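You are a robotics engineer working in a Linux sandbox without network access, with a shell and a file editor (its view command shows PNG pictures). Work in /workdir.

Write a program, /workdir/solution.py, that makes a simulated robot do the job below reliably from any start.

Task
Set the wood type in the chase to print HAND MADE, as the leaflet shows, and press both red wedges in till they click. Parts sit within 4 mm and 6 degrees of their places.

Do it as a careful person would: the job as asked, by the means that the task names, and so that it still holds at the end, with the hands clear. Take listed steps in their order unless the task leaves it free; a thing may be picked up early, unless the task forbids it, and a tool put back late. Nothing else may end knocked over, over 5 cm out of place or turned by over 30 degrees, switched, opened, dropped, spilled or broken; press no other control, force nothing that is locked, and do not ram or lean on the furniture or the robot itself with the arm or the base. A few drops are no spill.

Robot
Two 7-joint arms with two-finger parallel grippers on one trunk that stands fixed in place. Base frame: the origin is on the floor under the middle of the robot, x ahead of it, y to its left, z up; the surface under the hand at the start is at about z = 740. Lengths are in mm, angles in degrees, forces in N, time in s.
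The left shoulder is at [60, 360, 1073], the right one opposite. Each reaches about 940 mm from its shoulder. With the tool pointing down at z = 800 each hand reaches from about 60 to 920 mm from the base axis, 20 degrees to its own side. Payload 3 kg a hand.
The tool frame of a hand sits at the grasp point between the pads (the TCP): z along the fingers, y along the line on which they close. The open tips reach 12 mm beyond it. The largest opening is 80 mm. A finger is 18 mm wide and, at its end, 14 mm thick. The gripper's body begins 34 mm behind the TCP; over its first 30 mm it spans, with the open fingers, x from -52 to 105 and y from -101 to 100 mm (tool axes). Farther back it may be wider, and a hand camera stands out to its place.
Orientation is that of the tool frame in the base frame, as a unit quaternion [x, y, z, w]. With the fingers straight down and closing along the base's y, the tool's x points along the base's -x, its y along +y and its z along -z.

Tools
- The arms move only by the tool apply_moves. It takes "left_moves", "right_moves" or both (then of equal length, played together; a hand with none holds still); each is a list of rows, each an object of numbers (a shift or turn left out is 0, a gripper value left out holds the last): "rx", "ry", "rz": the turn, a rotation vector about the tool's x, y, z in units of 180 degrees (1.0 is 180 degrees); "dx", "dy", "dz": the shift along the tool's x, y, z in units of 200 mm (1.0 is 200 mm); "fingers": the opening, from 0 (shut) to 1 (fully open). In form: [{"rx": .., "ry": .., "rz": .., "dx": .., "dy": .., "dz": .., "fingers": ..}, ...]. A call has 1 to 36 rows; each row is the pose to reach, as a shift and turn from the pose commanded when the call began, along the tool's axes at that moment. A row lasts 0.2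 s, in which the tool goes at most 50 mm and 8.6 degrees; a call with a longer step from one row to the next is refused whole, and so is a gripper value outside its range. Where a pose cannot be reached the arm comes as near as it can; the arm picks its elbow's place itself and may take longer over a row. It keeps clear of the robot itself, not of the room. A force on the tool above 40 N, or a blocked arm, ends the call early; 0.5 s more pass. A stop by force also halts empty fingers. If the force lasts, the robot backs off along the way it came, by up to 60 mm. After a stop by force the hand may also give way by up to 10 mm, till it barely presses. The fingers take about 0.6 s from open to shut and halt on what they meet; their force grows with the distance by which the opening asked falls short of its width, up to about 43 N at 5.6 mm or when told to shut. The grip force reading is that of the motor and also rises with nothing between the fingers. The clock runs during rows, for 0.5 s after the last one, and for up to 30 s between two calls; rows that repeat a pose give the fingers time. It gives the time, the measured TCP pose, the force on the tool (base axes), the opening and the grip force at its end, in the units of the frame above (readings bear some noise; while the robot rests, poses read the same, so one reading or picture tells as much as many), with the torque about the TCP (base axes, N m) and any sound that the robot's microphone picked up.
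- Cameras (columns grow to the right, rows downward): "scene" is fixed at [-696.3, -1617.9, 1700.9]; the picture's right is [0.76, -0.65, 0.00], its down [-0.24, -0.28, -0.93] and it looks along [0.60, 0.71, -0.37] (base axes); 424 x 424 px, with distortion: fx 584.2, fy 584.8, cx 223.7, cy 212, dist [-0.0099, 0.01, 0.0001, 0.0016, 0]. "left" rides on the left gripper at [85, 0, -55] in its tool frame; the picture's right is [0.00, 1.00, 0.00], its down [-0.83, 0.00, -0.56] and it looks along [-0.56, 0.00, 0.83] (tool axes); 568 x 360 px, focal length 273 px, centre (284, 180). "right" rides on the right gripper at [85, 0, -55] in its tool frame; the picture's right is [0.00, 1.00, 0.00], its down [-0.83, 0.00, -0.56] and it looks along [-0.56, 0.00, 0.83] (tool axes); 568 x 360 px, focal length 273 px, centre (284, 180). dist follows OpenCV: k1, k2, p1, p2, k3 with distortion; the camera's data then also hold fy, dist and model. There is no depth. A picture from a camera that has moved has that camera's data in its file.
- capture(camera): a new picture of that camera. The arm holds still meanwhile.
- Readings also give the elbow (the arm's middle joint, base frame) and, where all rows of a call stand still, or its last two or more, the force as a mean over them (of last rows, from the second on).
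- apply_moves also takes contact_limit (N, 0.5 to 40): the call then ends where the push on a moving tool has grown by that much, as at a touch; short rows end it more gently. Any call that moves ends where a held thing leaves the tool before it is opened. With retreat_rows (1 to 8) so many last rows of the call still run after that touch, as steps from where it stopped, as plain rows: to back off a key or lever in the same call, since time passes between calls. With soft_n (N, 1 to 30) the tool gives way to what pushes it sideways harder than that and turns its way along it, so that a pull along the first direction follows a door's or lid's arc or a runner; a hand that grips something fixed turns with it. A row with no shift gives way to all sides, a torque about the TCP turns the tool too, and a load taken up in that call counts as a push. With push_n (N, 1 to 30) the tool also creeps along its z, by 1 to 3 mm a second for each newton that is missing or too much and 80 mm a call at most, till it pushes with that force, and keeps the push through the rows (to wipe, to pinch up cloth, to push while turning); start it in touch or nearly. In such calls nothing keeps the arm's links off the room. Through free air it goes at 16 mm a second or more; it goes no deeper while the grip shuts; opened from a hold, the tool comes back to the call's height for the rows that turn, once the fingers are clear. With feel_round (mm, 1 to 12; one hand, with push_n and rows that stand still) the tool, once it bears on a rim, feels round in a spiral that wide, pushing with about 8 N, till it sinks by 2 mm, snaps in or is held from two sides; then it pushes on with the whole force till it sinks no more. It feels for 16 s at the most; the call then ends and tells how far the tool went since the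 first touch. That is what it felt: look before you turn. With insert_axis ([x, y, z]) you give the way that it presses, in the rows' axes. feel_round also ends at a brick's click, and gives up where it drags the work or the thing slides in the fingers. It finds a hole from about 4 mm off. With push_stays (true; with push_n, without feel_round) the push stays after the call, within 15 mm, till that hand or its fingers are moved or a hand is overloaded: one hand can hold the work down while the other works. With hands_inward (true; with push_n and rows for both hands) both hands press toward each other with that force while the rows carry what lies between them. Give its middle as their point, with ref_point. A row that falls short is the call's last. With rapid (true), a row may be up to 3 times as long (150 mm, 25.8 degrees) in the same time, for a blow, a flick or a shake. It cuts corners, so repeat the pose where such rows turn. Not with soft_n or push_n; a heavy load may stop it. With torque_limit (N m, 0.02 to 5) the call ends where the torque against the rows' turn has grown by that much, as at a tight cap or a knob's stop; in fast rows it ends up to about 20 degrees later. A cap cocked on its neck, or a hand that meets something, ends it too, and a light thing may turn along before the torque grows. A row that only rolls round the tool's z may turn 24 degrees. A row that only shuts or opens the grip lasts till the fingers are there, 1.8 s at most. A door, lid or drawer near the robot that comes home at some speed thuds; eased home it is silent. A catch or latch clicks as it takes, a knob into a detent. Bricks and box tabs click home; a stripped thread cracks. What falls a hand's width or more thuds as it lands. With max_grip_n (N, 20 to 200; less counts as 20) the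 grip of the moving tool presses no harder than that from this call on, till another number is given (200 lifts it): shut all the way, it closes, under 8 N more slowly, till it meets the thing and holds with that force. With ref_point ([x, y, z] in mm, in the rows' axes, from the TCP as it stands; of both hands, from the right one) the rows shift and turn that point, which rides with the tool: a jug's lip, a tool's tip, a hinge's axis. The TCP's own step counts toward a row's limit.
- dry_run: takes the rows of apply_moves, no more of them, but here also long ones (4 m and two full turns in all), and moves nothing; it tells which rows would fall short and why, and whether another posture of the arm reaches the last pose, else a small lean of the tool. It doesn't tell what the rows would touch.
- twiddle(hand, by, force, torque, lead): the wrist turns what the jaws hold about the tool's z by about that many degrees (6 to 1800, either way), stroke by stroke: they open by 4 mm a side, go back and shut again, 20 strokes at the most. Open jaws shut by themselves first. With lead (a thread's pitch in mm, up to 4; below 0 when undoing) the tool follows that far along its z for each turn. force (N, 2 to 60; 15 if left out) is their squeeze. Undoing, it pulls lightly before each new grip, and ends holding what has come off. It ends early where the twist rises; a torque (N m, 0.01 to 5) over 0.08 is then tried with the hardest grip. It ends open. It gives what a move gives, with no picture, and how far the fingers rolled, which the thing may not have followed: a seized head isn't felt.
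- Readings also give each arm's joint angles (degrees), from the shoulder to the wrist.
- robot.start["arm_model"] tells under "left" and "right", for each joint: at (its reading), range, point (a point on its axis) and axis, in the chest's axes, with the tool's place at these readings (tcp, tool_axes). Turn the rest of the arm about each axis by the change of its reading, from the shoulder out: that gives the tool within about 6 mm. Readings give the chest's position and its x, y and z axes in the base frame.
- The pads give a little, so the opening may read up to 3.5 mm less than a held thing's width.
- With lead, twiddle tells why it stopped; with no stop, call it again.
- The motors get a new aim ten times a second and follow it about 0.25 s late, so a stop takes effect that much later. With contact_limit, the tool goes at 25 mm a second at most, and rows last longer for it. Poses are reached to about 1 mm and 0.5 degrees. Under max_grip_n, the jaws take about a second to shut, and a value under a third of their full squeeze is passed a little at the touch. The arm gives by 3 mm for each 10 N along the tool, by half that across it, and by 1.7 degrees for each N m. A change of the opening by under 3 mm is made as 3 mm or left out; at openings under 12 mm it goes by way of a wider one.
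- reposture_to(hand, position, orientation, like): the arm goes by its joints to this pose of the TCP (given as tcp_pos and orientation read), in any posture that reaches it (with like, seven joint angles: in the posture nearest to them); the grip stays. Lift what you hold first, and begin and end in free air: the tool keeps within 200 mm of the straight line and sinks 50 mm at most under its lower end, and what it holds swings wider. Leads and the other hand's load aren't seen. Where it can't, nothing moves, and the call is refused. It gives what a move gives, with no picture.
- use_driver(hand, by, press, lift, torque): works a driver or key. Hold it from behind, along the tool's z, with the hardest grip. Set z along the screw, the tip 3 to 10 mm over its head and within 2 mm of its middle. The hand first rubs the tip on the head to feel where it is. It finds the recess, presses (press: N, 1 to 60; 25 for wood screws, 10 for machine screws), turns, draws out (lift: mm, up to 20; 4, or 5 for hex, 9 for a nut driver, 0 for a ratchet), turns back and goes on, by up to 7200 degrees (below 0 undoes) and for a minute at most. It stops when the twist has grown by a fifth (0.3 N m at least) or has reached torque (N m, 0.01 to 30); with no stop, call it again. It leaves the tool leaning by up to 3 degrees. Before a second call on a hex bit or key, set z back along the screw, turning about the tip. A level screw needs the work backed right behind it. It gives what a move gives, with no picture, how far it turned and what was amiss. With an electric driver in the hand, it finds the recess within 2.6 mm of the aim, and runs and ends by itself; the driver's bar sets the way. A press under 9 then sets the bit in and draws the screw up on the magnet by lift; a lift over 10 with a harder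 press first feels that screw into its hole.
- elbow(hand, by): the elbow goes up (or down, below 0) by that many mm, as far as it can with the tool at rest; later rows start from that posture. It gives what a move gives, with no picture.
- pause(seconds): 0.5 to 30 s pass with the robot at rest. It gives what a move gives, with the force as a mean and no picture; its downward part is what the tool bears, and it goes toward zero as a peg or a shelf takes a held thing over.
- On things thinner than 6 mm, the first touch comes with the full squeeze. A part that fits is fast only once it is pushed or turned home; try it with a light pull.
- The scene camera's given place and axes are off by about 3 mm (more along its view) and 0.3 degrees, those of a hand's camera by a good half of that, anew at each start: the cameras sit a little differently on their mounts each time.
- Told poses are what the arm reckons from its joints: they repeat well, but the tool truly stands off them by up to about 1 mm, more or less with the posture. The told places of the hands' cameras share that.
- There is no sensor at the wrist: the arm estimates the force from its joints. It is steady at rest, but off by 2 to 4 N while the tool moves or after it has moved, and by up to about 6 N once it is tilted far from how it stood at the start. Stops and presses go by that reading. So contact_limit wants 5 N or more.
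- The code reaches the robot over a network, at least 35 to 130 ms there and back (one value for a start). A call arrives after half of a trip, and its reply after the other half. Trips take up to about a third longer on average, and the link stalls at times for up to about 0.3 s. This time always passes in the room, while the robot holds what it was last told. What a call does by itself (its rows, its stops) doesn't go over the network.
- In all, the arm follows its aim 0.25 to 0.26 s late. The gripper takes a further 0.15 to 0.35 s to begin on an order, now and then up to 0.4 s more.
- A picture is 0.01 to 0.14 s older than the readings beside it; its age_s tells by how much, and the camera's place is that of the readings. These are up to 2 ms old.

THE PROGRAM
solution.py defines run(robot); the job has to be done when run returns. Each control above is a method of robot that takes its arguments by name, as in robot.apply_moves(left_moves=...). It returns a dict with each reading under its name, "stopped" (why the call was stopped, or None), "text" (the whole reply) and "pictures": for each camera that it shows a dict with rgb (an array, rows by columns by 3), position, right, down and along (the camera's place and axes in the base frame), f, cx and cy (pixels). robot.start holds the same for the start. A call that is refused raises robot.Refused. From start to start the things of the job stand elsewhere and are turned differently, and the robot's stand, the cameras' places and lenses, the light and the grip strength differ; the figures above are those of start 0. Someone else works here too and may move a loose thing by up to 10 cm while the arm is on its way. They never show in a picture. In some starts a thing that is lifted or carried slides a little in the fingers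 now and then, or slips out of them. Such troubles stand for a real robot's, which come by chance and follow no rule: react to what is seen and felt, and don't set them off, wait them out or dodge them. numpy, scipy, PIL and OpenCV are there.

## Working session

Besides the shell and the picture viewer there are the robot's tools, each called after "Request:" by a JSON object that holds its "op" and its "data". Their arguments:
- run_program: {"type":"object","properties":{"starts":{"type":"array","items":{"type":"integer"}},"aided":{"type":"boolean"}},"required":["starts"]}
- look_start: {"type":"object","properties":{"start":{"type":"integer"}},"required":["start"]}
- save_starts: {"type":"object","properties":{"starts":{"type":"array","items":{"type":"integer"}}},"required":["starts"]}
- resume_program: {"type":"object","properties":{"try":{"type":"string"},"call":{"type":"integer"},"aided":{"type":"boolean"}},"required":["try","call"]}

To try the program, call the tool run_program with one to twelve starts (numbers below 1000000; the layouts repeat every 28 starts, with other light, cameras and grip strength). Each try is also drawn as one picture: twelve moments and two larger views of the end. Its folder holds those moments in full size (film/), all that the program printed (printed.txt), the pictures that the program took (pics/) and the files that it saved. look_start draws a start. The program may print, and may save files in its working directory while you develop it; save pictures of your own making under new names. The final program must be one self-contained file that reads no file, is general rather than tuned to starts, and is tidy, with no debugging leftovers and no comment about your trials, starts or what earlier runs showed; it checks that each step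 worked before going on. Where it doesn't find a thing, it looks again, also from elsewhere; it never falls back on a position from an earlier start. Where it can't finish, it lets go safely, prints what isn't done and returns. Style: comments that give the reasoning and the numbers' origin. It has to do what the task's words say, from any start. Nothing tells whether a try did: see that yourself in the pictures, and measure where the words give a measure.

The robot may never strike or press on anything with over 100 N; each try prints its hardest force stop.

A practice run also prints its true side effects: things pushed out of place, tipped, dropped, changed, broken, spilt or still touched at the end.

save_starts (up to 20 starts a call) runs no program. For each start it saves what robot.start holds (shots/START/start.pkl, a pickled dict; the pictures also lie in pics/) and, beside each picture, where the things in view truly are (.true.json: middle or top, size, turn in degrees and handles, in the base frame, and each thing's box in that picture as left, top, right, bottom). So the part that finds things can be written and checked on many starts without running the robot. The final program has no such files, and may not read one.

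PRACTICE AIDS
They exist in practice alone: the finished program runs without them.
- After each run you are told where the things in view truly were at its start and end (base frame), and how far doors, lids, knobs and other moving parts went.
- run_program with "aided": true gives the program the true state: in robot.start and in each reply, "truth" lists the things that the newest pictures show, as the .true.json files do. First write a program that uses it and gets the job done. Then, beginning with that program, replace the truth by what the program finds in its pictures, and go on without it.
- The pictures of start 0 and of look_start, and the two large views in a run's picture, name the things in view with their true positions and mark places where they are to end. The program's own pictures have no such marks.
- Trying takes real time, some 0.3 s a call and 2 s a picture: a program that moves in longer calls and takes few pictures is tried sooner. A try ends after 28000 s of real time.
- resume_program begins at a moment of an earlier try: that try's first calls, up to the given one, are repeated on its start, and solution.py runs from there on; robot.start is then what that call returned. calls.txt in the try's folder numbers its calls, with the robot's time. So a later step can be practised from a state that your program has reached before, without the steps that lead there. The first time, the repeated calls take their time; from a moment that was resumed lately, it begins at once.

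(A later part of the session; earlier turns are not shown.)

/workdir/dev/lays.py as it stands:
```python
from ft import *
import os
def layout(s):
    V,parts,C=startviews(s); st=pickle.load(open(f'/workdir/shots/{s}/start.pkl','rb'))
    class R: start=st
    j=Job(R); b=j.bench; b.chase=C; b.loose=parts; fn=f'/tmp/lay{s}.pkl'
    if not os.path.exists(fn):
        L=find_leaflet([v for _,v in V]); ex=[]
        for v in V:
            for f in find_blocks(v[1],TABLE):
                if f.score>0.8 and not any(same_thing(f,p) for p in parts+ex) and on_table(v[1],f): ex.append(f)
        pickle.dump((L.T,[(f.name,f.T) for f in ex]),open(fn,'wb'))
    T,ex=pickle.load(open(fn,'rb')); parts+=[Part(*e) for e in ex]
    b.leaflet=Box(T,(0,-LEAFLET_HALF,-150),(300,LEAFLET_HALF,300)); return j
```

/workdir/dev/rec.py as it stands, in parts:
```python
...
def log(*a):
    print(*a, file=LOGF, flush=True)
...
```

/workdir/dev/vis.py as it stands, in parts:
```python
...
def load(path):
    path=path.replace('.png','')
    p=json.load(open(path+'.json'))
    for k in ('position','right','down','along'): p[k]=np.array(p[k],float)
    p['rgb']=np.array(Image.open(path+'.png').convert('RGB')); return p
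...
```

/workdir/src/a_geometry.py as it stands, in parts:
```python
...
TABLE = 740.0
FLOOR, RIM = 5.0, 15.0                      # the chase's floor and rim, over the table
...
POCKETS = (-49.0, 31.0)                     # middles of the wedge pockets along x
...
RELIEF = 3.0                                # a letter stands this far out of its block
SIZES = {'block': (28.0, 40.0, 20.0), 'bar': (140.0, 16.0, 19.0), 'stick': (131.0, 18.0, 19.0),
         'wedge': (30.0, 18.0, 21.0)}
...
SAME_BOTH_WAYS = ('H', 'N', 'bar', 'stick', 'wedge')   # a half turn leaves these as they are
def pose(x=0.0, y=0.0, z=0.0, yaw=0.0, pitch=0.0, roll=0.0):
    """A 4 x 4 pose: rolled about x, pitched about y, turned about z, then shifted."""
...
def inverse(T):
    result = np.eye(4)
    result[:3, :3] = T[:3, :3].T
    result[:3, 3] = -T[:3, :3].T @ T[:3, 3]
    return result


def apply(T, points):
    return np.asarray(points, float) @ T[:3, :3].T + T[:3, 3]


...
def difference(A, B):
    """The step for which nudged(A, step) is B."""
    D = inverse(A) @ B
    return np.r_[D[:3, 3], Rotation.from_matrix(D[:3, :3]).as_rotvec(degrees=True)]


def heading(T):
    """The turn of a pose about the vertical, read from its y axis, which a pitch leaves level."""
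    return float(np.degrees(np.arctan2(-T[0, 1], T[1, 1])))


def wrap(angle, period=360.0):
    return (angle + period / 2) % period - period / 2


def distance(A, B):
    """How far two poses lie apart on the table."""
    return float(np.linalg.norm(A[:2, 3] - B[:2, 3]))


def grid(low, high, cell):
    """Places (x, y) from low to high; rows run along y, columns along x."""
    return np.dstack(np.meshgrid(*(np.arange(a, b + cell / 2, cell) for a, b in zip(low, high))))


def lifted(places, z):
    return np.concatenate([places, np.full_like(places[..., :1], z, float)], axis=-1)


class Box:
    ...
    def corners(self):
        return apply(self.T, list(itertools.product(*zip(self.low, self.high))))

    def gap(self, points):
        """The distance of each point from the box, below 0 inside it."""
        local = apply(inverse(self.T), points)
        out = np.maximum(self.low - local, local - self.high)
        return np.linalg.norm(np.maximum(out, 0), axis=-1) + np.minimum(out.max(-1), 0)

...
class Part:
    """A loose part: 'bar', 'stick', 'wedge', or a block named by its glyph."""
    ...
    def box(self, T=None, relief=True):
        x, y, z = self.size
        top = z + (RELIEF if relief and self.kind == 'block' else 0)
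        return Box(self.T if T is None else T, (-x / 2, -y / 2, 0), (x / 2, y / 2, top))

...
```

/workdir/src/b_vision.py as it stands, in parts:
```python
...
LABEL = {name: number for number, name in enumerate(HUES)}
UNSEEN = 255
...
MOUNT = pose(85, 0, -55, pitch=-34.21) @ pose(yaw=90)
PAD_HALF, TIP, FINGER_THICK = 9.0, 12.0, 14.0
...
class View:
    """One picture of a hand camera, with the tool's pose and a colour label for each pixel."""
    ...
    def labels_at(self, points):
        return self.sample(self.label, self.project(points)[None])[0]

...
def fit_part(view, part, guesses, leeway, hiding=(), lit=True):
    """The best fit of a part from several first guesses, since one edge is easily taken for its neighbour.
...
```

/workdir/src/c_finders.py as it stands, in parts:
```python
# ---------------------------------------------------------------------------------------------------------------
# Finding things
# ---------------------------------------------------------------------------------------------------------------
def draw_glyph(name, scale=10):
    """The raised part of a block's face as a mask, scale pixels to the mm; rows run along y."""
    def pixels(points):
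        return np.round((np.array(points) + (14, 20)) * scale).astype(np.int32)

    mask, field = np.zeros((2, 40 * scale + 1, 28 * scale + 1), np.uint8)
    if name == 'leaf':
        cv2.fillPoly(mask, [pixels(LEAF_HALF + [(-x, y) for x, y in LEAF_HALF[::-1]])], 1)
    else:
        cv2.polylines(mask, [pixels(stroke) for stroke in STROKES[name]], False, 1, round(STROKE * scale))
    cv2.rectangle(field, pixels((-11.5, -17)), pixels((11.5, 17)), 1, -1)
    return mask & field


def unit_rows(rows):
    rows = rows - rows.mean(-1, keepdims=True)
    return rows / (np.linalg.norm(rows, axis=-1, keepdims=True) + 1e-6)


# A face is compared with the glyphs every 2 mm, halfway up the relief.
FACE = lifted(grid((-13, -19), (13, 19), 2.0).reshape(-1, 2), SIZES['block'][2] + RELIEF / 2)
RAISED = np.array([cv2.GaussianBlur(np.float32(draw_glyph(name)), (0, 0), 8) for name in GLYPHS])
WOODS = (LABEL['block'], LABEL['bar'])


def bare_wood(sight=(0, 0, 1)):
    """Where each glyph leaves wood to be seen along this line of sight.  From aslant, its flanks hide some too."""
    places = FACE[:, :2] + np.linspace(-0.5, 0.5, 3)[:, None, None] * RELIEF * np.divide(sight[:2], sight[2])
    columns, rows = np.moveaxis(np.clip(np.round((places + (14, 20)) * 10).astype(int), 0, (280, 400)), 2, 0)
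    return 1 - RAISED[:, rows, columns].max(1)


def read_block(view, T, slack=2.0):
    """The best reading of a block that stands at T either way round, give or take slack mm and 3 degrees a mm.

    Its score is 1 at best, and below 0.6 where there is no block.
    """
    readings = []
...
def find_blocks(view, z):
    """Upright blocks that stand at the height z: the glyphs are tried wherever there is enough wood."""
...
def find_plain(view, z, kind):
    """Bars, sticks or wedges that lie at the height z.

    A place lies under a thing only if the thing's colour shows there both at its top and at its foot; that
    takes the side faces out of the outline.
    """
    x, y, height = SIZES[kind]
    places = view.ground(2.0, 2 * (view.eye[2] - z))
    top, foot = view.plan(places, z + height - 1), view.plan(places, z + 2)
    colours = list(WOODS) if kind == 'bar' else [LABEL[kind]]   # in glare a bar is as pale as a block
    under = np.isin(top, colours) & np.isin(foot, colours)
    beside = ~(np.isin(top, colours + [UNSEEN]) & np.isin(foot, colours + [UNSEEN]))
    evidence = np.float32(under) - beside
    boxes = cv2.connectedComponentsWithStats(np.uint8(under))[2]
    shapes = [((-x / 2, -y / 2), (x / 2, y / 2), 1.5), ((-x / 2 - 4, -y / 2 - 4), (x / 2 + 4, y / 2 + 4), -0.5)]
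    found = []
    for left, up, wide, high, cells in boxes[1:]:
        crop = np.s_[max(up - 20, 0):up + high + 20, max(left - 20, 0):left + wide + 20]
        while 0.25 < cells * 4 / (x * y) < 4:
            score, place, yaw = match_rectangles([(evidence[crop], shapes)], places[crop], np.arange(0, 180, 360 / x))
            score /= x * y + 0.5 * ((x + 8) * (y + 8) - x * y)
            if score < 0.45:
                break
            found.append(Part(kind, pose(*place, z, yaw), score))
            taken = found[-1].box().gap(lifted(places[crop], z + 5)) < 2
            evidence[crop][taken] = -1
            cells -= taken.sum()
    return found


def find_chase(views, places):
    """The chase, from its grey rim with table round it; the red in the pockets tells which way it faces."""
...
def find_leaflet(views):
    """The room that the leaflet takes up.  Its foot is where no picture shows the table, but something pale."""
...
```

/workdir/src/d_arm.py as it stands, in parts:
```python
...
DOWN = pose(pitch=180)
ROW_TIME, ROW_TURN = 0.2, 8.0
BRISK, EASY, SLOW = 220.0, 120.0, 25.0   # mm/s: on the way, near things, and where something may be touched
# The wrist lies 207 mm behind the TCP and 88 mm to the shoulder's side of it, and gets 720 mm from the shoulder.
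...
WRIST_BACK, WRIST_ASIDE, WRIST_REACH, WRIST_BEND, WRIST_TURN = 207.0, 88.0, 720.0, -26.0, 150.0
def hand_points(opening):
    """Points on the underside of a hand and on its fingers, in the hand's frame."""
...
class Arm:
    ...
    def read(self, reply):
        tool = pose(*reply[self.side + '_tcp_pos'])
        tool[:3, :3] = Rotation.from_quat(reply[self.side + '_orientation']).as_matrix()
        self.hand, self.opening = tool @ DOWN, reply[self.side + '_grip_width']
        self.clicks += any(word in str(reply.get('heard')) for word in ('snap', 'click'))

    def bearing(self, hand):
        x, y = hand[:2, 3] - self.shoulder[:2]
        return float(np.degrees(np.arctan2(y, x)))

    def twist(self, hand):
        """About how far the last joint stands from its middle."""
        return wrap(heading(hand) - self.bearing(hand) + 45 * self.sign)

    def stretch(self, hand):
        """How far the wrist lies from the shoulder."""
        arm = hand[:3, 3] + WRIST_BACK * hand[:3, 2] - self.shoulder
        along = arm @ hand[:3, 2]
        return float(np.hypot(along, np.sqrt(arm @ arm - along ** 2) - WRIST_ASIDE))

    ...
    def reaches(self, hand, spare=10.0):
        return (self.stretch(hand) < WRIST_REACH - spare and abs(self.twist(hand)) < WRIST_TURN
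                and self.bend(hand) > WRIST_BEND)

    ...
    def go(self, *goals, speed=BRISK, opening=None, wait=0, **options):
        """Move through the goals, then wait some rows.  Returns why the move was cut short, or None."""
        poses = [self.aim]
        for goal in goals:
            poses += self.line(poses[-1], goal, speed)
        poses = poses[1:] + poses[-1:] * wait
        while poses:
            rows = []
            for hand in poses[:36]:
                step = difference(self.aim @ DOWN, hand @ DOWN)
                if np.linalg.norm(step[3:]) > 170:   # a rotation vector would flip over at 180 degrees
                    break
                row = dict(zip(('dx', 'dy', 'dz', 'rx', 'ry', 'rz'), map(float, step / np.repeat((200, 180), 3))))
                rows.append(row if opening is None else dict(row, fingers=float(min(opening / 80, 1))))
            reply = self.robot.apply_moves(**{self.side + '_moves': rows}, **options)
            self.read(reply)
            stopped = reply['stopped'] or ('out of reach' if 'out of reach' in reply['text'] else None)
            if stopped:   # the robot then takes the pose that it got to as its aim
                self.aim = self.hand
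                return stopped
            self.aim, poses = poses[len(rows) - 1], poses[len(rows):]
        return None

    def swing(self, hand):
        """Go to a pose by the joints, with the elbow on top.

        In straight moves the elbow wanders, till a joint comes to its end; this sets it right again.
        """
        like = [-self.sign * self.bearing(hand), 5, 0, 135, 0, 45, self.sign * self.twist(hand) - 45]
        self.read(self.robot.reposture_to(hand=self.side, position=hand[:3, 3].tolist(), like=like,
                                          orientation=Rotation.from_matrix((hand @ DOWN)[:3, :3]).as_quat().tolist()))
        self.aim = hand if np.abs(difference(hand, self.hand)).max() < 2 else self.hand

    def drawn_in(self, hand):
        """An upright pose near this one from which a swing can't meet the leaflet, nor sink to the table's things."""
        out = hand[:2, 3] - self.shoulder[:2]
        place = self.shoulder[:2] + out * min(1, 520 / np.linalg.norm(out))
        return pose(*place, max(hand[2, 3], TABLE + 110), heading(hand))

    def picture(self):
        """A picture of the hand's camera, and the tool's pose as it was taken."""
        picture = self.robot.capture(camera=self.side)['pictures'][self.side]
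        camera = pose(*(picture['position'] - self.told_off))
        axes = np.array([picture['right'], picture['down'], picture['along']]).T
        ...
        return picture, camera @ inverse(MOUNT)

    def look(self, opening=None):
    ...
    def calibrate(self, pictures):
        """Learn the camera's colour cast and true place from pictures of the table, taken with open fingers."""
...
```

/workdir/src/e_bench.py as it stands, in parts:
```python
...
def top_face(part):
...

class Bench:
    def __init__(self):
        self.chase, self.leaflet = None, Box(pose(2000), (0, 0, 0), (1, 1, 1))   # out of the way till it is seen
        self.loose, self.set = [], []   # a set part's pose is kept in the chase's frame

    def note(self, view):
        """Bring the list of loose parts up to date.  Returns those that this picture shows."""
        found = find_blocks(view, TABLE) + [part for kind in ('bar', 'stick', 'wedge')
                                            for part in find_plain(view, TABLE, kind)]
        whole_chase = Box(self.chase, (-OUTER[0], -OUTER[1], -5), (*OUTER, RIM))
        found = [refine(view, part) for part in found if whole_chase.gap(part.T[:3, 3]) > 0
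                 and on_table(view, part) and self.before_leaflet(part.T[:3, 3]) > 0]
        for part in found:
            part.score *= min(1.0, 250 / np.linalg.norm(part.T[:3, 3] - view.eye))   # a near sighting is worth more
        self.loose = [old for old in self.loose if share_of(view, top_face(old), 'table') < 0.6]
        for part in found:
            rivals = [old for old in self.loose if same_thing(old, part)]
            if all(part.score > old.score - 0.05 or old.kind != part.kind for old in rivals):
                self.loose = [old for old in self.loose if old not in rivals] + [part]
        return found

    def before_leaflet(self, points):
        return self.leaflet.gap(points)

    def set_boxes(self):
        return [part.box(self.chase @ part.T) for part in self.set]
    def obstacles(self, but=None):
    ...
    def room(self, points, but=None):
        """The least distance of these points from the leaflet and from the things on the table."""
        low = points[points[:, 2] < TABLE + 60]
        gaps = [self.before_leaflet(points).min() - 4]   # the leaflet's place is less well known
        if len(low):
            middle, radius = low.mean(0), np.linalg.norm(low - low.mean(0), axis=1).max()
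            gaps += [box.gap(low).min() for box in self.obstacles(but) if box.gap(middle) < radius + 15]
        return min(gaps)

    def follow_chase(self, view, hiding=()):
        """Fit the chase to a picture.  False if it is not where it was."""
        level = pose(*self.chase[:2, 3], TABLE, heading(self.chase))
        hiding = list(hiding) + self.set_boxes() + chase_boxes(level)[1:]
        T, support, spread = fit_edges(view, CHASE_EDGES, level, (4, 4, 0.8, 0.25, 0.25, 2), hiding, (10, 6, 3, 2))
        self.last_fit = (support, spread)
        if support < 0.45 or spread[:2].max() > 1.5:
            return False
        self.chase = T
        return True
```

```bash
cd /workdir && python3 - <<'EOF'
import re
s=open('src/f_job.py').read()
head='''# ---------------------------------------------------------------------------------------------------------------
# Where the parts go, and how they are held
# ---------------------------------------------------------------------------------------------------------------
TYPE_TOP = FLOOR + SIZES['block'][2] + RELIEF
CARRY = TYPE_TOP + 8.0   # a carried part's underside, over the table
SLIDE = RIM + 2.0        # at this height a part clears the rim, but can be pushed against its taller neighbours
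HOVER = 55.0             # the hand looks at a part from this far above its grip
NIP = 1.5                # a part is pushed this far past its neighbour's face; arm and chase give way by that much
SHORT = 20.0             # a part that is set down this far short of its place leaves room for a finger behind it
DEEP = 4.0               # the fingertips' height on a part that is only moved on the table


class Slot:
    """A part's place in the chase, and the way into it, in the chase's frame.

    The chase leaves 2 mm of play, about as much as camera and arm may be off.  So a part comes down beside its
    place and is pushed against what is already there, before it goes down to the floor; shifts are the stations
    of that push.  tips is how high the fingertips are on the part, and they have to stay above the level clear.
    """

    def __init__(self, name, x, y, shifts, tips=11.0, clear=RIM, yaw=0.0):
        self.name, self.T, self.shifts = name, pose(x, y, FLOOR, yaw), np.array(shifts, float)
        self.tips, self.clear = tips, clear
        self.above = pose(*shifts[0], CARRY - FLOOR) @ self.T
        self.rest = pose(*np.minimum(shifts[-1], 0)) @ self.T

    def way(self, failures=0):
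        """The poses of the push, then the one on the floor.  After a failure it starts farther out and ends harder."""
        push = failures * np.sign(self.shifts[1] - self.shifts[0])
        shifts = [self.shifts[0] - 5 * push, *(self.shifts[1:] + push)]
        if self.name == 'stick':   # it has no neighbour, so its far end is dipped under the rim's top and pushed there
            half = SIZES['stick'][0] / 2
            way = [pose(*shift, 6) @ self.T @ pose(half, pitch=tilt) @ pose(-half)
                   for shift, tilt in zip(shifts + shifts[-1:], (5, 5, 0))]
        else:
            way = [pose(*shift, SLIDE - FLOOR) @ self.T for shift in shifts]
        return way + [pose(*shifts[-1]) @ self.T]


def leaflet_steps():
    """The slots in the leaflet's order.  Type is set mirrored, so each line reads from the side stick leftward."""
    def line(names, y, short):
        return [Slot(name, 48.0 - 28.0 * i, y, [(-8, -short), (NIP, -short)]) for i, name in enumerate(names)]

    # The first bar is pushed home by the fingers.  The second bar pushes the second line home and then has no room
    # for a finger beside it, so it is held by its top, eased off the type and let fall the last 12 mm.
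    return [Slot('stick', 71, 0.5, [(-2, -4), (-2, NIP)], yaw=90),
            *line(('H', 'A', 'N', 'D', 'leaf'), 46, 3),
            Slot('bar', -8, 18, [(-6, -SHORT), (NIP + 1, -SHORT)], tips=7, clear=FLOOR),
            *line(('leaf', 'M', 'A', 'D', 'E'), -10, SHORT),
            Slot('bar', -8, -38, [(-6, -SHORT - 6), (NIP + 1, NIP), (NIP + 1, -1.5)], tips=12.5, clear=TYPE_TOP),
            *(Slot('wedge', x, -56.5, [(0, -9), (0, NIP)], tips=12.5) for x in POCKETS)]


class Grip:
    """A way to hold a cuboid of this size: T is the hand's pose in the cuboid's frame."""

    def __init__(self, size, tips, turn, along, pitch, roll, aside=0.0):
        self.width, self.rolled = size[0 if turn % 180 else 1], roll != 0
        self.span = self.width + 12 * abs(np.sin(np.radians(roll)))   # what the fingers have to straddle
        self.depth = size[2] - tips
        T = pose(yaw=turn) @ pose(along, pitch=pitch, roll=roll)
        lowest = apply(T, [(x, y * (self.span / 2 + 3 + FINGER_THICK), -TIP)
                           for x in (-PAD_HALF, PAD_HALF) for y in (-1, 1)])[:, 2].min()
        self.T = pose(0, aside, tips - lowest) @ T
        self.cost = abs(pitch) + 1.5 * abs(roll) + 40 * abs(along) / size[1 if turn % 180 else 0]
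        # To look at the part, the hand stays high enough for its camera to look down at 48 degrees or more.
        eye = (self.T @ DOWN @ MOUNT)[:3, 3] - (0, 0, size[2])
        self.rise = pose(z=max(HOVER, 1.1 * np.hypot(*eye[:2]) - eye[2]))


def setting_grips(slot):
    """Grips that fit into the chase, the plainest first.

    A pitched hand reaches farther and keeps off the leaflet, and its pads still lie flat on the part.
    """
    size, wedge = Part(slot.name, None).size, slot.name == 'wedge'
    choices = itertools.product((90, 270) if wedge else (0, 180), (0, -20, 20) if size[0] > 100 else (0,),
                                range(-15, 16, 5))
    aside = -4.0 if wedge else 0.0   # keeps the fingers off the bar beside a wedge
    return sorted((Grip(size, slot.tips, *choice, 0, aside) for choice in choices), key=lambda grip: grip.cost)


def table_grips(size, tips=DEEP):
    """Grips that are good enough to move a thing on the table; for that the pads needn't lie flat."""
    long = size[0] > 100
    choices = itertools.product(range(0, 360, 180 if long else 90), range(-50, 51, 25) if long else (0, -5, 5),
                                range(-40, 41, 10), range(-20, 21, 10))
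    return [Grip(size, tips, *choice) for choice in choices]


def bare_fingers(slot, grip, x, y, z):
    """The hand, turned as for this grip, with its fingertips at this place beside a slot."""
    hand = slot.T @ grip.T
    tips = apply(hand, [(side * PAD_HALF, 0, -TIP) for side in (-1, 1)])
    return pose(*(slot.T[:2, 3] + (x, y) - tips[:, :2].mean(0)), z - tips[:, 2].min()) @ hand
'''
open('src/f_slots.py','w').write(head)
open('src/g_job.py','w').write('''# ---------------------------------------------------------------------------------------------------------------
# The job
# ---------------------------------------------------------------------------------------------------------------
class Trouble(Exception):
    """A step went wrong, and may be tried again."""


class Job:
    def __init__(self, robot):
        self.bench, self.slots = Bench(), leaflet_steps()
        self.arms = [Arm(robot, 'left'), Arm(robot, 'right')]
        self.sought = None     # the part that is being handled, till it is known to lie well again
        self.refuge = None     # where the held part is put down if something goes wrong
        self.surveys, self.unsure = 0, True

    # -- Getting about ------------------------------------------------------------------------------------------
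    def route(self, arm, goal):
        """Waypoints to a goal, or None.  Far out or near the leaflet, the hand draws back before it turns."""
        start, points = arm.aim, hand_points(80)[::3]
        if arm.load:
            part, grip = arm.load
            points = np.vstack([points, part.box(inverse(grip.T)).corners()])
        least = min([8.0] + [self.bench.leaflet.gap(apply(T, points)).min() - 1 for T in (start, goal)])
        for back in (0, 40, 80, 130, 200):
            stops = [pose(*-back * pose(yaw=arm.bearing(T))[:2, 0]) @ T for T in (start, goal) if back] + [goal]
            poses = [T for a, b in zip([start] + stops, stops) for T in arm.line(a, b)]
            if all(arm.stretch(T) < WRIST_REACH and self.bench.leaflet.gap(apply(T, points)).min() > least
                   for T in poses):
                return stops
        return None

    def travel(self, arm, goal, **options):
        """Bring a hand, with what it holds, to a pose above the things on the table."""
        for last_try in (False, True):
            stops = self.route(arm, goal)
            stopped = arm.go(*stops, wait=1, **options) if stops else OUT_OF_REACH
            if not stopped:
                return
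            if last_try or stopped != OUT_OF_REACH:
                raise Trouble(stopped)
            self.swing(arm, arm.drawn_in(goal))   # a joint has come to its end

    def move(self, arm, *goals, **options):
        stopped = arm.go(*goals, **options)
        if stopped:
            raise Trouble(stopped)

    def swing(self, arm, goal):
        start = arm.drawn_in(arm.aim)
        if np.abs(difference(arm.aim, start)).max() > 20:
            arm.go(*(self.route(arm, start) or [start]))
        arm.swing(goal)

    def park(self, arm):
        if distance(arm.aim, arm.rest) > 20:
            self.swing(arm, arm.rest)

    def approach(self, arm, goal):
        """Bring an empty hand to a pose, with the other arm out of the way."""
        self.park(self.arms[arm is self.arms[0]])
        if np.abs(difference(arm.aim, goal) / (3, 3, 6, 1, 1, 1)).max() > 40:
            self.swing(arm, arm.drawn_in(goal))
        self.travel(arm, goal, opening=80)

    # -- Looking round ------------------------------------------------------------------------------------------
    def survey(self):
        """Eight pictures from 260 mm up cover the table.  Each survey takes them from other places than the last."""
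        bench, views = self.bench, []
        shift = ((0, 0), (-60, 60), (-30, -70))[self.surveys % 3]
        self.surveys += 1
        for arm in self.arms:
            shots = []
            for x, y in np.add(((480, 400), (480, 135), (740, 135), (740, 400)), shift):
                (self.travel if shots else self.approach)(arm, pose(x, y * arm.sign, TABLE + 260, pitch=STEEP))
                shots.append(arm.picture())
            arm.calibrate([picture for picture, _ in shots])
            views += [View(*shot, arm.mount, arm.opening, arm.cast) for shot in shots]
        bench.leaflet = find_leaflet(views)
        bench.chase, score = find_chase(views, grid((250, -500), (1000, 500), 4.0))
        fitted = [bench.follow_chase(view) for view in views]
        log('chase score', score, fitted)
        if score < 1.0 or not any(fitted):   # a chase in full view scores over 2
            raise Trouble('the chase is not to be seen')
        for view in views:
            bench.note(view)
        self.unsure = False

    def look_round(self, place):
        """Four pictures of a place from 230 mm up, taken from different sides."""
        arm, views = self.arms[int(place[1] < 0)], []
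        for dx, dy in ((-10, -70), (-10, 70), (80, 70), (80, -70)):
            x, y = np.clip(place + (dx, dy), (380, -440), (740, 440))
            (self.travel if views else self.approach)(arm, pose(x, y, TABLE + 150, pitch=STEEP))
            views.append(arm.look())
        return views

    # -- Choosing -----------------------------------------------------------------------------------------------
    def leeway(self, arm, part, T, grip):
        """How much room there is for an arm to take a part at T with this grip, or to leave it there."""
        hand = T @ grip.T
        if not (arm.reaches(hand, spare=5) and arm.reaches(grip.rise @ hand, spare=5)):
            return -1.0
        return min(self.bench.room(apply(hand, hand_points(grip.span + 6)), but=part),
                   (WRIST_REACH - arm.stretch(hand)) / 3)

    def can_set(self, arm, slot, grip):
        hands = [self.bench.chase @ T @ grip.T for T in [slot.above, *slot.way()]]
        return (all(map(arm.reaches, hands))
                and self.bench.leaflet.gap(apply(hands[-1], hand_points(grip.width))).min() > 8)

    def direct_ways(self, part, T, slot):
        """Ways to take a part from T straight to its slot, as (arm, the part's pose, grip), the plainest first."""
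        lies = [T, T @ pose(yaw=180)] if part.name in SAME_BOTH_WAYS else [T]
        for grip in setting_grips(slot):
            ways = [(arm, lie, grip) for arm in self.arms if self.can_set(arm, slot, grip)
                    for lie in lies if self.leeway(arm, part, lie, grip) > 2.5]
            yield from sorted(ways, key=lambda way: self.effort(*way, self.bench.chase @ slot.T))

    def effort(self, arm, T, grip, goal):
        """Long reaches and wide turns of the wrist count against a way, and so does a change of arms."""
        ends = (T @ grip.T, goal @ grip.T)
        return (sum(max(arm.stretch(hand) - 600, 0) for hand in ends)
                + abs(arm.twist(ends[0]) - arm.twist(ends[1])) / 4 + 30 * (distance(arm.aim, arm.rest) < 20))

    def holds(self, part, grips):
        """The arms and grips that can take a part where it lies, the plain and roomy ones first."""
        holds = [(self.leeway(arm, part, part.T, grip), arm, grip) for grip in grips for arm in self.arms]
        holds.sort(key=lambda hold: hold[2].cost - 8 * min(hold[0], 6))
        return [(arm, grip) for leeway, arm, grip in holds if leeway > 0]

    def way_round(self, part, slot):
        """An arm and a grip that take a part to a free place, from which it can go straight to its slot."""
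        holds = self.holds(part, table_grips(part.size))[:6]
        for place, turn in itertools.product(self.bench.free_places(part), (0, 45, -45, 90, -90)):
            T = pose(*place, TABLE, heading(part.T) + turn)
            hold = next((hold for hold in holds if self.leeway(hold[0], part, T, hold[1]) > 6), None)
            if hold and self.bench.has_room(part, T) and any(self.direct_ways(part, T, slot)):
                return (*hold, T)
        return None

    def choose(self, slot):
        """Which part to fetch for a slot, and how: (part, arm, grip, place on the table or None for the slot)."""
        parts = sorted((part for part in self.bench.loose if part.name == slot.name),
                       key=lambda part: distance(part.T, self.bench.chase))
        for part in parts:
            for arm, part.T, grip in self.direct_ways(part, part.T, slot):
                return part, arm, grip, None
        for part in parts:
            way = self.way_round(part, slot)
            if way:
                return (part, *way)
        self.unsure = True
        raise Trouble('no grip reaches it' if parts else 'it is not to be seen')

    # -- Handling -----------------------------------------------------------------------------------------------
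    def sight(self, part, arm, grip):
        """Look at a part from just above its grip.  Returns it as seen, or None if that grip no longer suits it."""
        self.approach(arm, grip.rise @ part.T @ grip.T)
        self.bench.loose.remove(part)
        found = [new for new in self.bench.note(arm.look()) if new.name == part.name and distance(new.T, part.T) < 15]
        if not found:
            self.sought = part
            raise Trouble('it is no longer where it was')
        seen = found[0]
        if part.name in SAME_BOTH_WAYS and abs(wrap(heading(seen.T) - heading(part.T))) > 90:
            seen.T = seen.T @ pose(yaw=180)
        suits = abs(wrap(heading(seen.T) - heading(part.T))) < 12 and self.leeway(arm, seen, seen.T, grip) > 0
        return seen if suits else None

    def take(self, part, arm, grip):
        """Come down on a part with the fingers as wide as its neighbours allow, grip it and lift it."""
        bench, hand = self.bench, part.T @ grip.T
        bench.loose = [other for other in bench.loose if other is not part]
        self.sought, self.refuge = part, part.T
        opening = next((grip.span + extra for extra in ((8, 6) if grip.rolled else (14, 11, 8, 6))
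                        if bench.room(apply(hand, hand_points(grip.span + extra))) > 3), grip.span + 5)
        self.move(arm, pose(z=grip.depth + 8) @ hand, speed=EASY, opening=opening, wait=3)
        self.move(arm, hand, speed=SLOW, contact_limit=10)
        arm.go(hand, opening=0, wait=2)
        if not grip.width - 3.5 < arm.opening < grip.span + 1.5:   # the pads give by up to 3.5 mm
            width = arm.opening
            arm.go(hand, opening=opening, wait=3)
            raise Trouble('the fingers closed to %.1f mm' % width)
        arm.load = part, grip
        self.move(arm, pose(z=max(TABLE + CARRY - part.box().corners()[:, 2].min(), 10)) @ hand, speed=EASY)

    def measure_hold(self, arm):
        """Look at the part in the fingers.  Returns the picture, and the hand's pose in the part's frame."""
        part, grip = arm.load
        view = arm.look(grip.width)
        hand = view.tool @ DOWN
        # The pads fix the part along the line on which they close; it can slide and turn between them.
        along, across = np.eye(3)[[0, 1] if abs(grip.T[1, 1]) > 0.5 else [1, 0]]
        leeway = np.r_[0.3 + along + (0, 0, 1), 0.3 + 1.5 * across]
        guesses = [hand @ inverse(grip.T) @ pose(*(shift * along - (0, 0, slid)))
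                   for slid in (0, 3, 6) for shift in (0, -3, 3)]
        T, support = fit_part(view, part, guesses, leeway, lit=False)
        log('hold', part.name, difference(guesses[0], T), '%.2f' % support, T[:3, 3])
        return view, inverse(T) @ hand if support > 0.6 else grip.T

    def let_go(self, arm):
        part, grip = arm.load
        arm.go(arm.aim, opening=grip.span + 5, wait=2)
        arm.load = None
        arm.rise(HOVER + 15)

    def put_down(self, arm, T):
        """Put the held part down on the table."""
        part, grip = arm.load
        self.travel(arm, pose(z=CARRY) @ T @ grip.T, speed=EASY)
        self.move(arm, pose(z=12) @ T @ grip.T, speed=EASY)
        arm.go(pose(z=0.5) @ T @ grip.T, speed=SLOW, contact_limit=8)
        if not arm.holds():
            raise Trouble('it has slipped')
        self.let_go(arm)
        self.bench.loose.append(Part(part.name, T, 0.5))
        self.sought = None

    def seat(self, arm, slot, failures):
        """One try at bringing the held part from above its slot down into it.  True if it got there."""
        bench, (part, grip) = self.bench, arm.load
        self.travel(arm, bench.chase @ slot.above @ grip.T, speed=EASY)
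        view, hold = self.measure_hold(arm)
        if not bench.follow_chase(view, [part.box(view.tool @ DOWN @ inverse(hold))]):
            self.unsure = True
            raise Trouble('the chase is not where it was')
        tips = apply(hold, hand_points(grip.width))[:, 2].min()
        if tips > part.size[2] - 3:
            raise Trouble('it has slid too far in the fingers')
        lowest = max(slot.clear + 1 - tips, FLOOR + 0.5)
        sag = pose(*(arm.aim - view.tool @ DOWN)[:3, 3])   # the arm stands this far off its aim hereabouts
        first, *pushes, last = [sag @ bench.chase @ pose(z=max(lowest - T[2, 3], 0)) @ T @ hold
                                for T in slot.way(failures)]
        if not (arm.go(first, speed=SLOW, contact_limit=8) or arm.go(*pushes, speed=SLOW, wait=1)):
            # The hand goes down from where the push really left it, so that the part doesn't rub on its neighbour.
            arm.go(pose(*0.7 * (arm.hand - arm.aim)[:2, 3]) @ last, speed=SLOW, contact_limit=10)
        log('seat', part.name, 'lowest %.1f' % lowest, (arm.hand - last)[:3, 3].round(1), 'chase %.2f' % bench.last_fit[0], bench.chase[:3, 3], '%.1f' % heading(bench.chase))
        if not arm.holds():
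            raise Trouble('it has slipped')
        if arm.hand[2, 3] - last[2, 3] < 3.5 and distance(arm.hand, last) < 6:
            return True
        self.move(arm, pose(z=first[2, 3] + CARRY - SLIDE - arm.aim[2, 3]) @ arm.aim, speed=EASY)
        return False

    def touch(self, arm, hand):
        """Bring the shut fingers down toward a pose in the chase's frame.  Returns how far above it they stopped."""
        hand = self.bench.chase @ hand
        over = pose(z=TABLE + CARRY + 5 + TIP - hand[2, 3]) @ hand
        self.travel(arm, pose(z=20) @ over, speed=EASY, opening=0)
        self.move(arm, over, speed=EASY, wait=2)
        arm.go(hand, speed=SLOW, contact_limit=8)
        return arm.hand[2, 3] - hand[2, 3]

    def push_home(self, arm, slot, grip):
        """Push the first bar up to the first line with the back of the shut fingers."""
        behind = -SIZES['bar'][1] / 2 - FINGER_THICK
        start, end, eased = (bare_fingers(slot, grip, 0, behind + y, FLOOR + 4) for y in (-SHORT - 6, NIP, -3))
        if self.touch(arm, start) > 3.5:
            raise Trouble('something is in the way behind the bar')
        self.move(arm, self.bench.chase @ end, self.bench.chase @ end, self.bench.chase @ eased, speed=SLOW)
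        arm.rise(HOVER + 20, opening=40)

    def feel_bar(self, arm, slot, grip):
        """Feel whether the second bar has fallen to the floor; its left end might have caught on the rim."""
        height = self.touch(arm, bare_fingers(slot, grip, -45, -7, FLOOR + SIZES['bar'][2] - 2)) - 2
        log('bar height', height)
        arm.rise(HOVER + 5, opening=40)
        if height > 3.5:
            raise Trouble('it lies too high')

    def press(self, arm, clicks):
        """Push down on a wedge till the arm has heard more than so many clicks.  Push fits take 30 N at most."""
        for force in (22, 30):
            if arm.clicks == clicks:
                arm.go(arm.aim, wait=5, push_n=force)
        return arm.clicks > clicks

    def put_in(self, arm, slot):
        """Bring the held part into its slot, and make sure that it is there."""
        bench, (part, grip), clicks = self.bench, arm.load, arm.clicks
        if not any(self.seat(arm, slot, failures) for failures in range(3)):
            raise Trouble('it does not go down into its place')
        if part.kind == 'wedge':
            log('pressed', self.press(arm, clicks))
        self.let_go(arm)
        part.T = bench.chase @ slot.rest
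        if part.kind == 'wedge' and arm.clicks == clicks:   # it may have slid in the fingers; press on its top
            self.touch(arm, bare_fingers(slot, grip, 0, -2, FLOOR + part.size[2] - 3))
            clicked = self.press(arm, clicks)
            arm.rise(HOVER + 15, opening=40)
            if not clicked:
                raise Trouble('it does not click')
        elif part.kind == 'bar' and slot.clear == FLOOR:
            self.push_home(arm, slot, grip)
            part.T = bench.chase @ slot.T
        elif part.kind == 'bar':
            self.feel_bar(arm, slot, grip)
        view = arm.look()
        bench.follow_chase(view, [part.box()])
        bench.follow_type(view)
        if not shows(view, part):
            raise Trouble('it is not to be seen in its place')
        self.count_as_set(part)

    def count_as_set(self, part):
        self.bench.set.append(Part(part.name, inverse(self.bench.chase) @ part.T))
        self.sought = None

    # -- Troubles -----------------------------------------------------------------------------------------------
    def empty_hands(self):
        for arm in self.arms:
            if arm.load and not arm.holds():
                part, grip = arm.load
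                part.T, arm.load = arm.hand @ inverse(grip.T), None
            if arm.load:
                self.put_down(arm, self.refuge)
            elif arm.aim[2, 3] < TABLE + 70:
                arm.rise(HOVER)

    def seek(self, slot):
        """Find the part again that has slipped or was moved."""
        bench, part = self.bench, self.sought
        views = self.look_round(part.T[:2, 3])
        self.sought = None
        for view in views:
            bench.follow_chase(view)
            bench.follow_type(view)
            log('seek', [(p.name, p.T[:2, 3].round().tolist()) for p in bench.note(view)])

    def fill(self, slot):
        """Fill the next slot.  After a trouble the robot empties its hands, looks again and starts afresh."""
        filled, reason = len(self.bench.set), 'it keeps being moved'
        for _ in range(12):
            try:
                self.empty_hands()
                if self.unsure:
                    self.survey()
                if self.sought:
                    self.seek(slot)
                if len(self.bench.set) == filled:
                    self.fetch(slot)
            except Trouble as trouble:
                reason = trouble
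                log('TROUBLE', slot.name, trouble)
            if len(self.bench.set) > filled:
                return
        raise Trouble(reason)

    def fetch(self, slot):
        """Take a part to its slot, or else to a place from which it can go there."""
        part, arm, grip, place = self.choose(slot)
        log('==', slot.name, arm.side, part.T[:2, 3], 'cost %.0f' % grip.cost, None if place is None else place[:2, 3])
        part = self.sight(part, arm, grip)
        if part:
            self.take(part, arm, grip)
            if place is None:
                self.put_in(arm, slot)
            else:
                self.put_down(arm, place)


def run(robot):
    job = Job(robot)
    for slot in job.slots:
        job.fill(slot)
    for arm in job.arms:
        job.park(arm)
''')
import os; os.remove('src/f_job.py')

s=open('src/d_arm.py').read()
s=s.replace("""ROW_TIME, ROW_TURN = 0.2, 8.0
""","""STEEP = 19.0   # pitched by this, the hand has its camera look down at 75 degrees
ROW_TIME, ROW_TURN = 0.2, 8.0
OUT_OF_REACH = 'out of reach'
""")
s=s.replace("('out of reach' if 'out of reach' in reply['text'] else None)","(OUT_OF_REACH if OUT_OF_REACH in reply['text'] else None)")
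s=s.replace('''    def bearing(self, hand):''','''    def holds(self):
        """Whether the load is still in the fingers."""
        return self.opening > self.load[1].width - 5

    def bearing(self, hand):''')
s=s.replace('''    def swing(self, hand):''','''    def rise(self, height, opening=None):
        """Go straight up, and then set the fingers if an opening is given."""
        self.go(pose(z=height) @ self.aim, speed=EASY)
        if np.abs(difference(self.aim, self.hand)).max() > 2:   # a press leaves the robot's own aim deeper
            self.aim = self.hand
        if opening:
            self.go(self.aim, opening=opening, wait=2)

    def swing(self, hand):''')
s=s.replace('''        self.read(self.robot.reposture_to(hand=self.side, position=hand[:3, 3].tolist(), like=like,
                                          orientation=Rotation.from_matrix((hand @ DOWN)[:3, :3]).as_quat().tolist()))
        self.aim =''','''        orientation = Rotation.from_matrix((hand @ DOWN)[:3, :3]).as_quat().tolist()
        try:
            self.read(self.robot.reposture_to(hand=self.side, position=hand[:3, 3].tolist(), orientation=orientation,
                                              like=like))
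        except self.robot.Refused:
            self.go(hand)
        self.aim =''')
open('src/d_arm.py','w').write(s)

s=open('src/e_bench.py').read()
s=s.replace("self.before_leaflet(part.T[:3, 3])","self.leaflet.gap(part.T[:3, 3])").replace("self.before_leaflet(points).min()","self.leaflet.gap(points).min()")
s=s.replace('''    def before_leaflet(self, points):
        return self.leaflet.gap(points)

''','')
s=s.replace('''class Bench:''','''def shows(view, part):
    """Whether a picture shows a part at its pose, within about 3 mm."""
    if part.kind == 'block':
        seen = read_block(view, part.T, 3.0)
        turn = wrap(heading(seen.T) - heading(part.T), 180 if part.name in SAME_BOTH_WAYS else 360)
        log('shows', part.name, seen.name, '%.2f' % seen.score, difference(part.T, seen.T)[[0, 1]], '%.0f' % turn)
        return seen.name == part.name and seen.score > 0.68 and abs(turn) < 8
    labels = view.labels_at(top_face(part))
    labels = labels[labels != UNSEEN]
    log('shows', part.name, len(labels), '%.2f' % np.isin(labels, colours_of(part.kind)).mean())
    return len(labels) > 10 and np.isin(labels, colours_of(part.kind)).mean() > 0.6


class Bench:''')
s=s.replace('''    def follow_chase(''','''    def free_places(self, part):
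        """Places on the table with room for the fingers, those that make the least detour for a part first."""
        places = grid((400, -420), (730, 420), 30.0).reshape(-1, 2)
        detour = sum(np.linalg.norm(places - T[:2, 3], axis=1) for T in (part.T, part.T, self.chase))
        gaps = np.min([box.gap(lifted(places, TABLE + 3)) for box in self.obstacles(but=part)], axis=0)
        return [places[i] for i in np.argsort(detour) if gaps[i] > 45]

    def has_room(self, part, T):
        """Whether a part can be put down at T without coming near anything else."""
        half = part.size[:2] / 2
        return self.room(apply(T, lifted(grid(-half, half, 4.0).reshape(-1, 2), 3)), but=part) > 10

    def follow_type(self, view):
        """Bring the places of the set blocks up to date; the bars push them on."""
        for seen in find_blocks(view, self.chase[2, 3] + FLOOR):
            T = inverse(self.chase) @ seen.T
            for part in self.set:
                if part.name == seen.name and (np.abs(T[:2, 3] - part.T[:2, 3]) < (8, 25)).all():
                    part.T = pose(*T[:2, 3], FLOOR)

    def follow_chase(''')
open('src/e_bench.py','w').write(s)

s=open('src/c_finders.py').read()
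s=s.replace('''def bare_wood(''','''def colours_of(kind):
    """The labels that a kind of part may get.  In glare a bar is as pale as a block, in shade a block is as dark."""
    return list(WOODS) if kind in ('block', 'bar') else [LABEL[kind]]


def bare_wood(''')
s=s.replace("    colours = list(WOODS) if kind == 'bar' else [LABEL[kind]]   # in glare a bar is as pale as a block\n","    colours = colours_of(kind)\n")
open('src/c_finders.py','w').write(s)
EOF
cat > dev/plan.py <<'EOF'
from lays import *
for s in map(int,sys.argv[1:]) if sys.argv[1:] else range(28):
    j=layout(s); b=j.bench; C=b.chase
    out=[]; t=time.time()
    for slot in leaflet_steps():
        try:
            part,arm,grip,place=j.choose(slot); o=''
            def check(goal):
                arm.aim=arm.rest; arm.load=None
                if j.route(arm,grip.rise@part.T@grip.T) is None: out.append('NOROUTE0')
                arm.aim=pose(z=CARRY)@part.T@grip.T; arm.load=part,grip
                if j.route(arm,goal@grip.T) is None: out.append('NOROUTE')
                arm.load=None
            if place is not None:
                check(pose(z=CARRY)@place)
                o='%s%d%s>'%(arm.side[0],grip.cost,'R'*grip.rolled); part.T=place; part,arm,grip,place=j.choose(slot)
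            if grip.cost or o: out.append(slot.name+':'+o+'%s%d'%(arm.side[0],grip.cost))
            b.loose.remove(part); check(C@slot.above)
            if slot.name=='bar':
                h=C@(bare_fingers(slot,grip,0,-48,9) if slot.clear==FLOOR else bare_fingers(slot,grip,-45,-7,22))
                g=b.leaflet.gap(apply(h,hand_points(0))).min()
                if not arm.reaches(h,3) or g<8: out.append('FINGERS(%d,%d)'%(arm.stretch(h),g))
        except Trouble as e:
            if 'seen' not in str(e): out.append(slot.name+':FAIL'+str([p.T[:2,3].round().tolist() for p in b.loose if p.name==slot.name]))
    print(s,'%.0fs'%(time.time()-t),C[:2,3].round(),round(heading(C)),' '.join(out))
EOF
dev/mk.sh dev/rec.py && cd dev && timeout 550 python3 plan.py | cut -c1-220
```

```text
0 0s [589. -19.] -94 D:l10 D:r0>r0
1 1s [577. -14.] -91 A:r10>r0 D:r0>l0
2 1s [ 585. -100.] -90 A:r0>l0 E:l15 bar:l15
3 2s [487. -80.] 77 leaf:l0>r0 A:r0>r0 D:r7>r0 E:l0>r0
4 0s [511.  44.] 139 D:r27>r0 bar:l5
5 0s [438. 175.] -178 
6 0s [621. -54.] -89 bar:l30R>l0
7 1s [720.  12.] 46 stick:r0>l21 leaf:r10 bar:l20 wedge:r0>l15
8 1s [633. -50.] -90 leaf:r15 leaf:l10>l0 A:r0>r0 D:l45R>l0
9 0s [437.  26.] 62 FINGERS(482,257)
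10 0s [555.  23.] -29 stick:r15 E:l5 bar:l5 wedge:r30>r0
11 0s [440.  62.] 88 leaf:r10
12 2s [550. -68.] 65 N:l0>l0 M:r0>r0 A:l75R>r0 D:r0>r0 wedge:r10>r0
13 1s [636. -21.] -95 H:l5 A:r15 bar:l10 M:r0>r0 D:r0>r0
14 1s [609.  19.] -117 stick:r21 leaf:r0>r0 A:l30>l0 D:r15 E:l30>l0 wedge:r10
15 0s [646.  51.] -91 D:r0>r0
16 1s [738.  86.] 174 H:l37>l0 leaf:l15 D:r10>l15 E:l5 wedge:r0>l15
17 1s [546.  29.] 154 stick:r35>r0 N:l10>l0 bar:l5 M:r25>r0 bar:l5
18 0s [692.  48.] -89 stick:r45>r0 A:r5 N:l60R>l0
19 0s [651. 125.] -81 stick:r6 H:l5 E:l15
20 0s [540.  25.] 167 leaf:r30>r0 D:r5 wedge:l10
21 1s [594.  37.] -89 leaf:l25R>l0 M:r10>r0 bar:l37R>l0
22 2s [685. 100.] -90 stick:r15 A:r0>r10 D:r0>l0 M:l40>r0 A:l10>l0 wedge:r36>r0
23 1s [687. -27.] 89 stick:r15 M:l35R>l0 D:r0>r0 E:l5 bar:l15
24 0s [ 491. -148.] 5 leaf:r10
25 1s [469.  26.] -81 N:l57R>l0 leaf:r5 D:r0>l0 E:r0>r0
26 0s [693.  14.] 156 stick:l55R>l0
27 0s [512.  33.] 0 bar:l5
```

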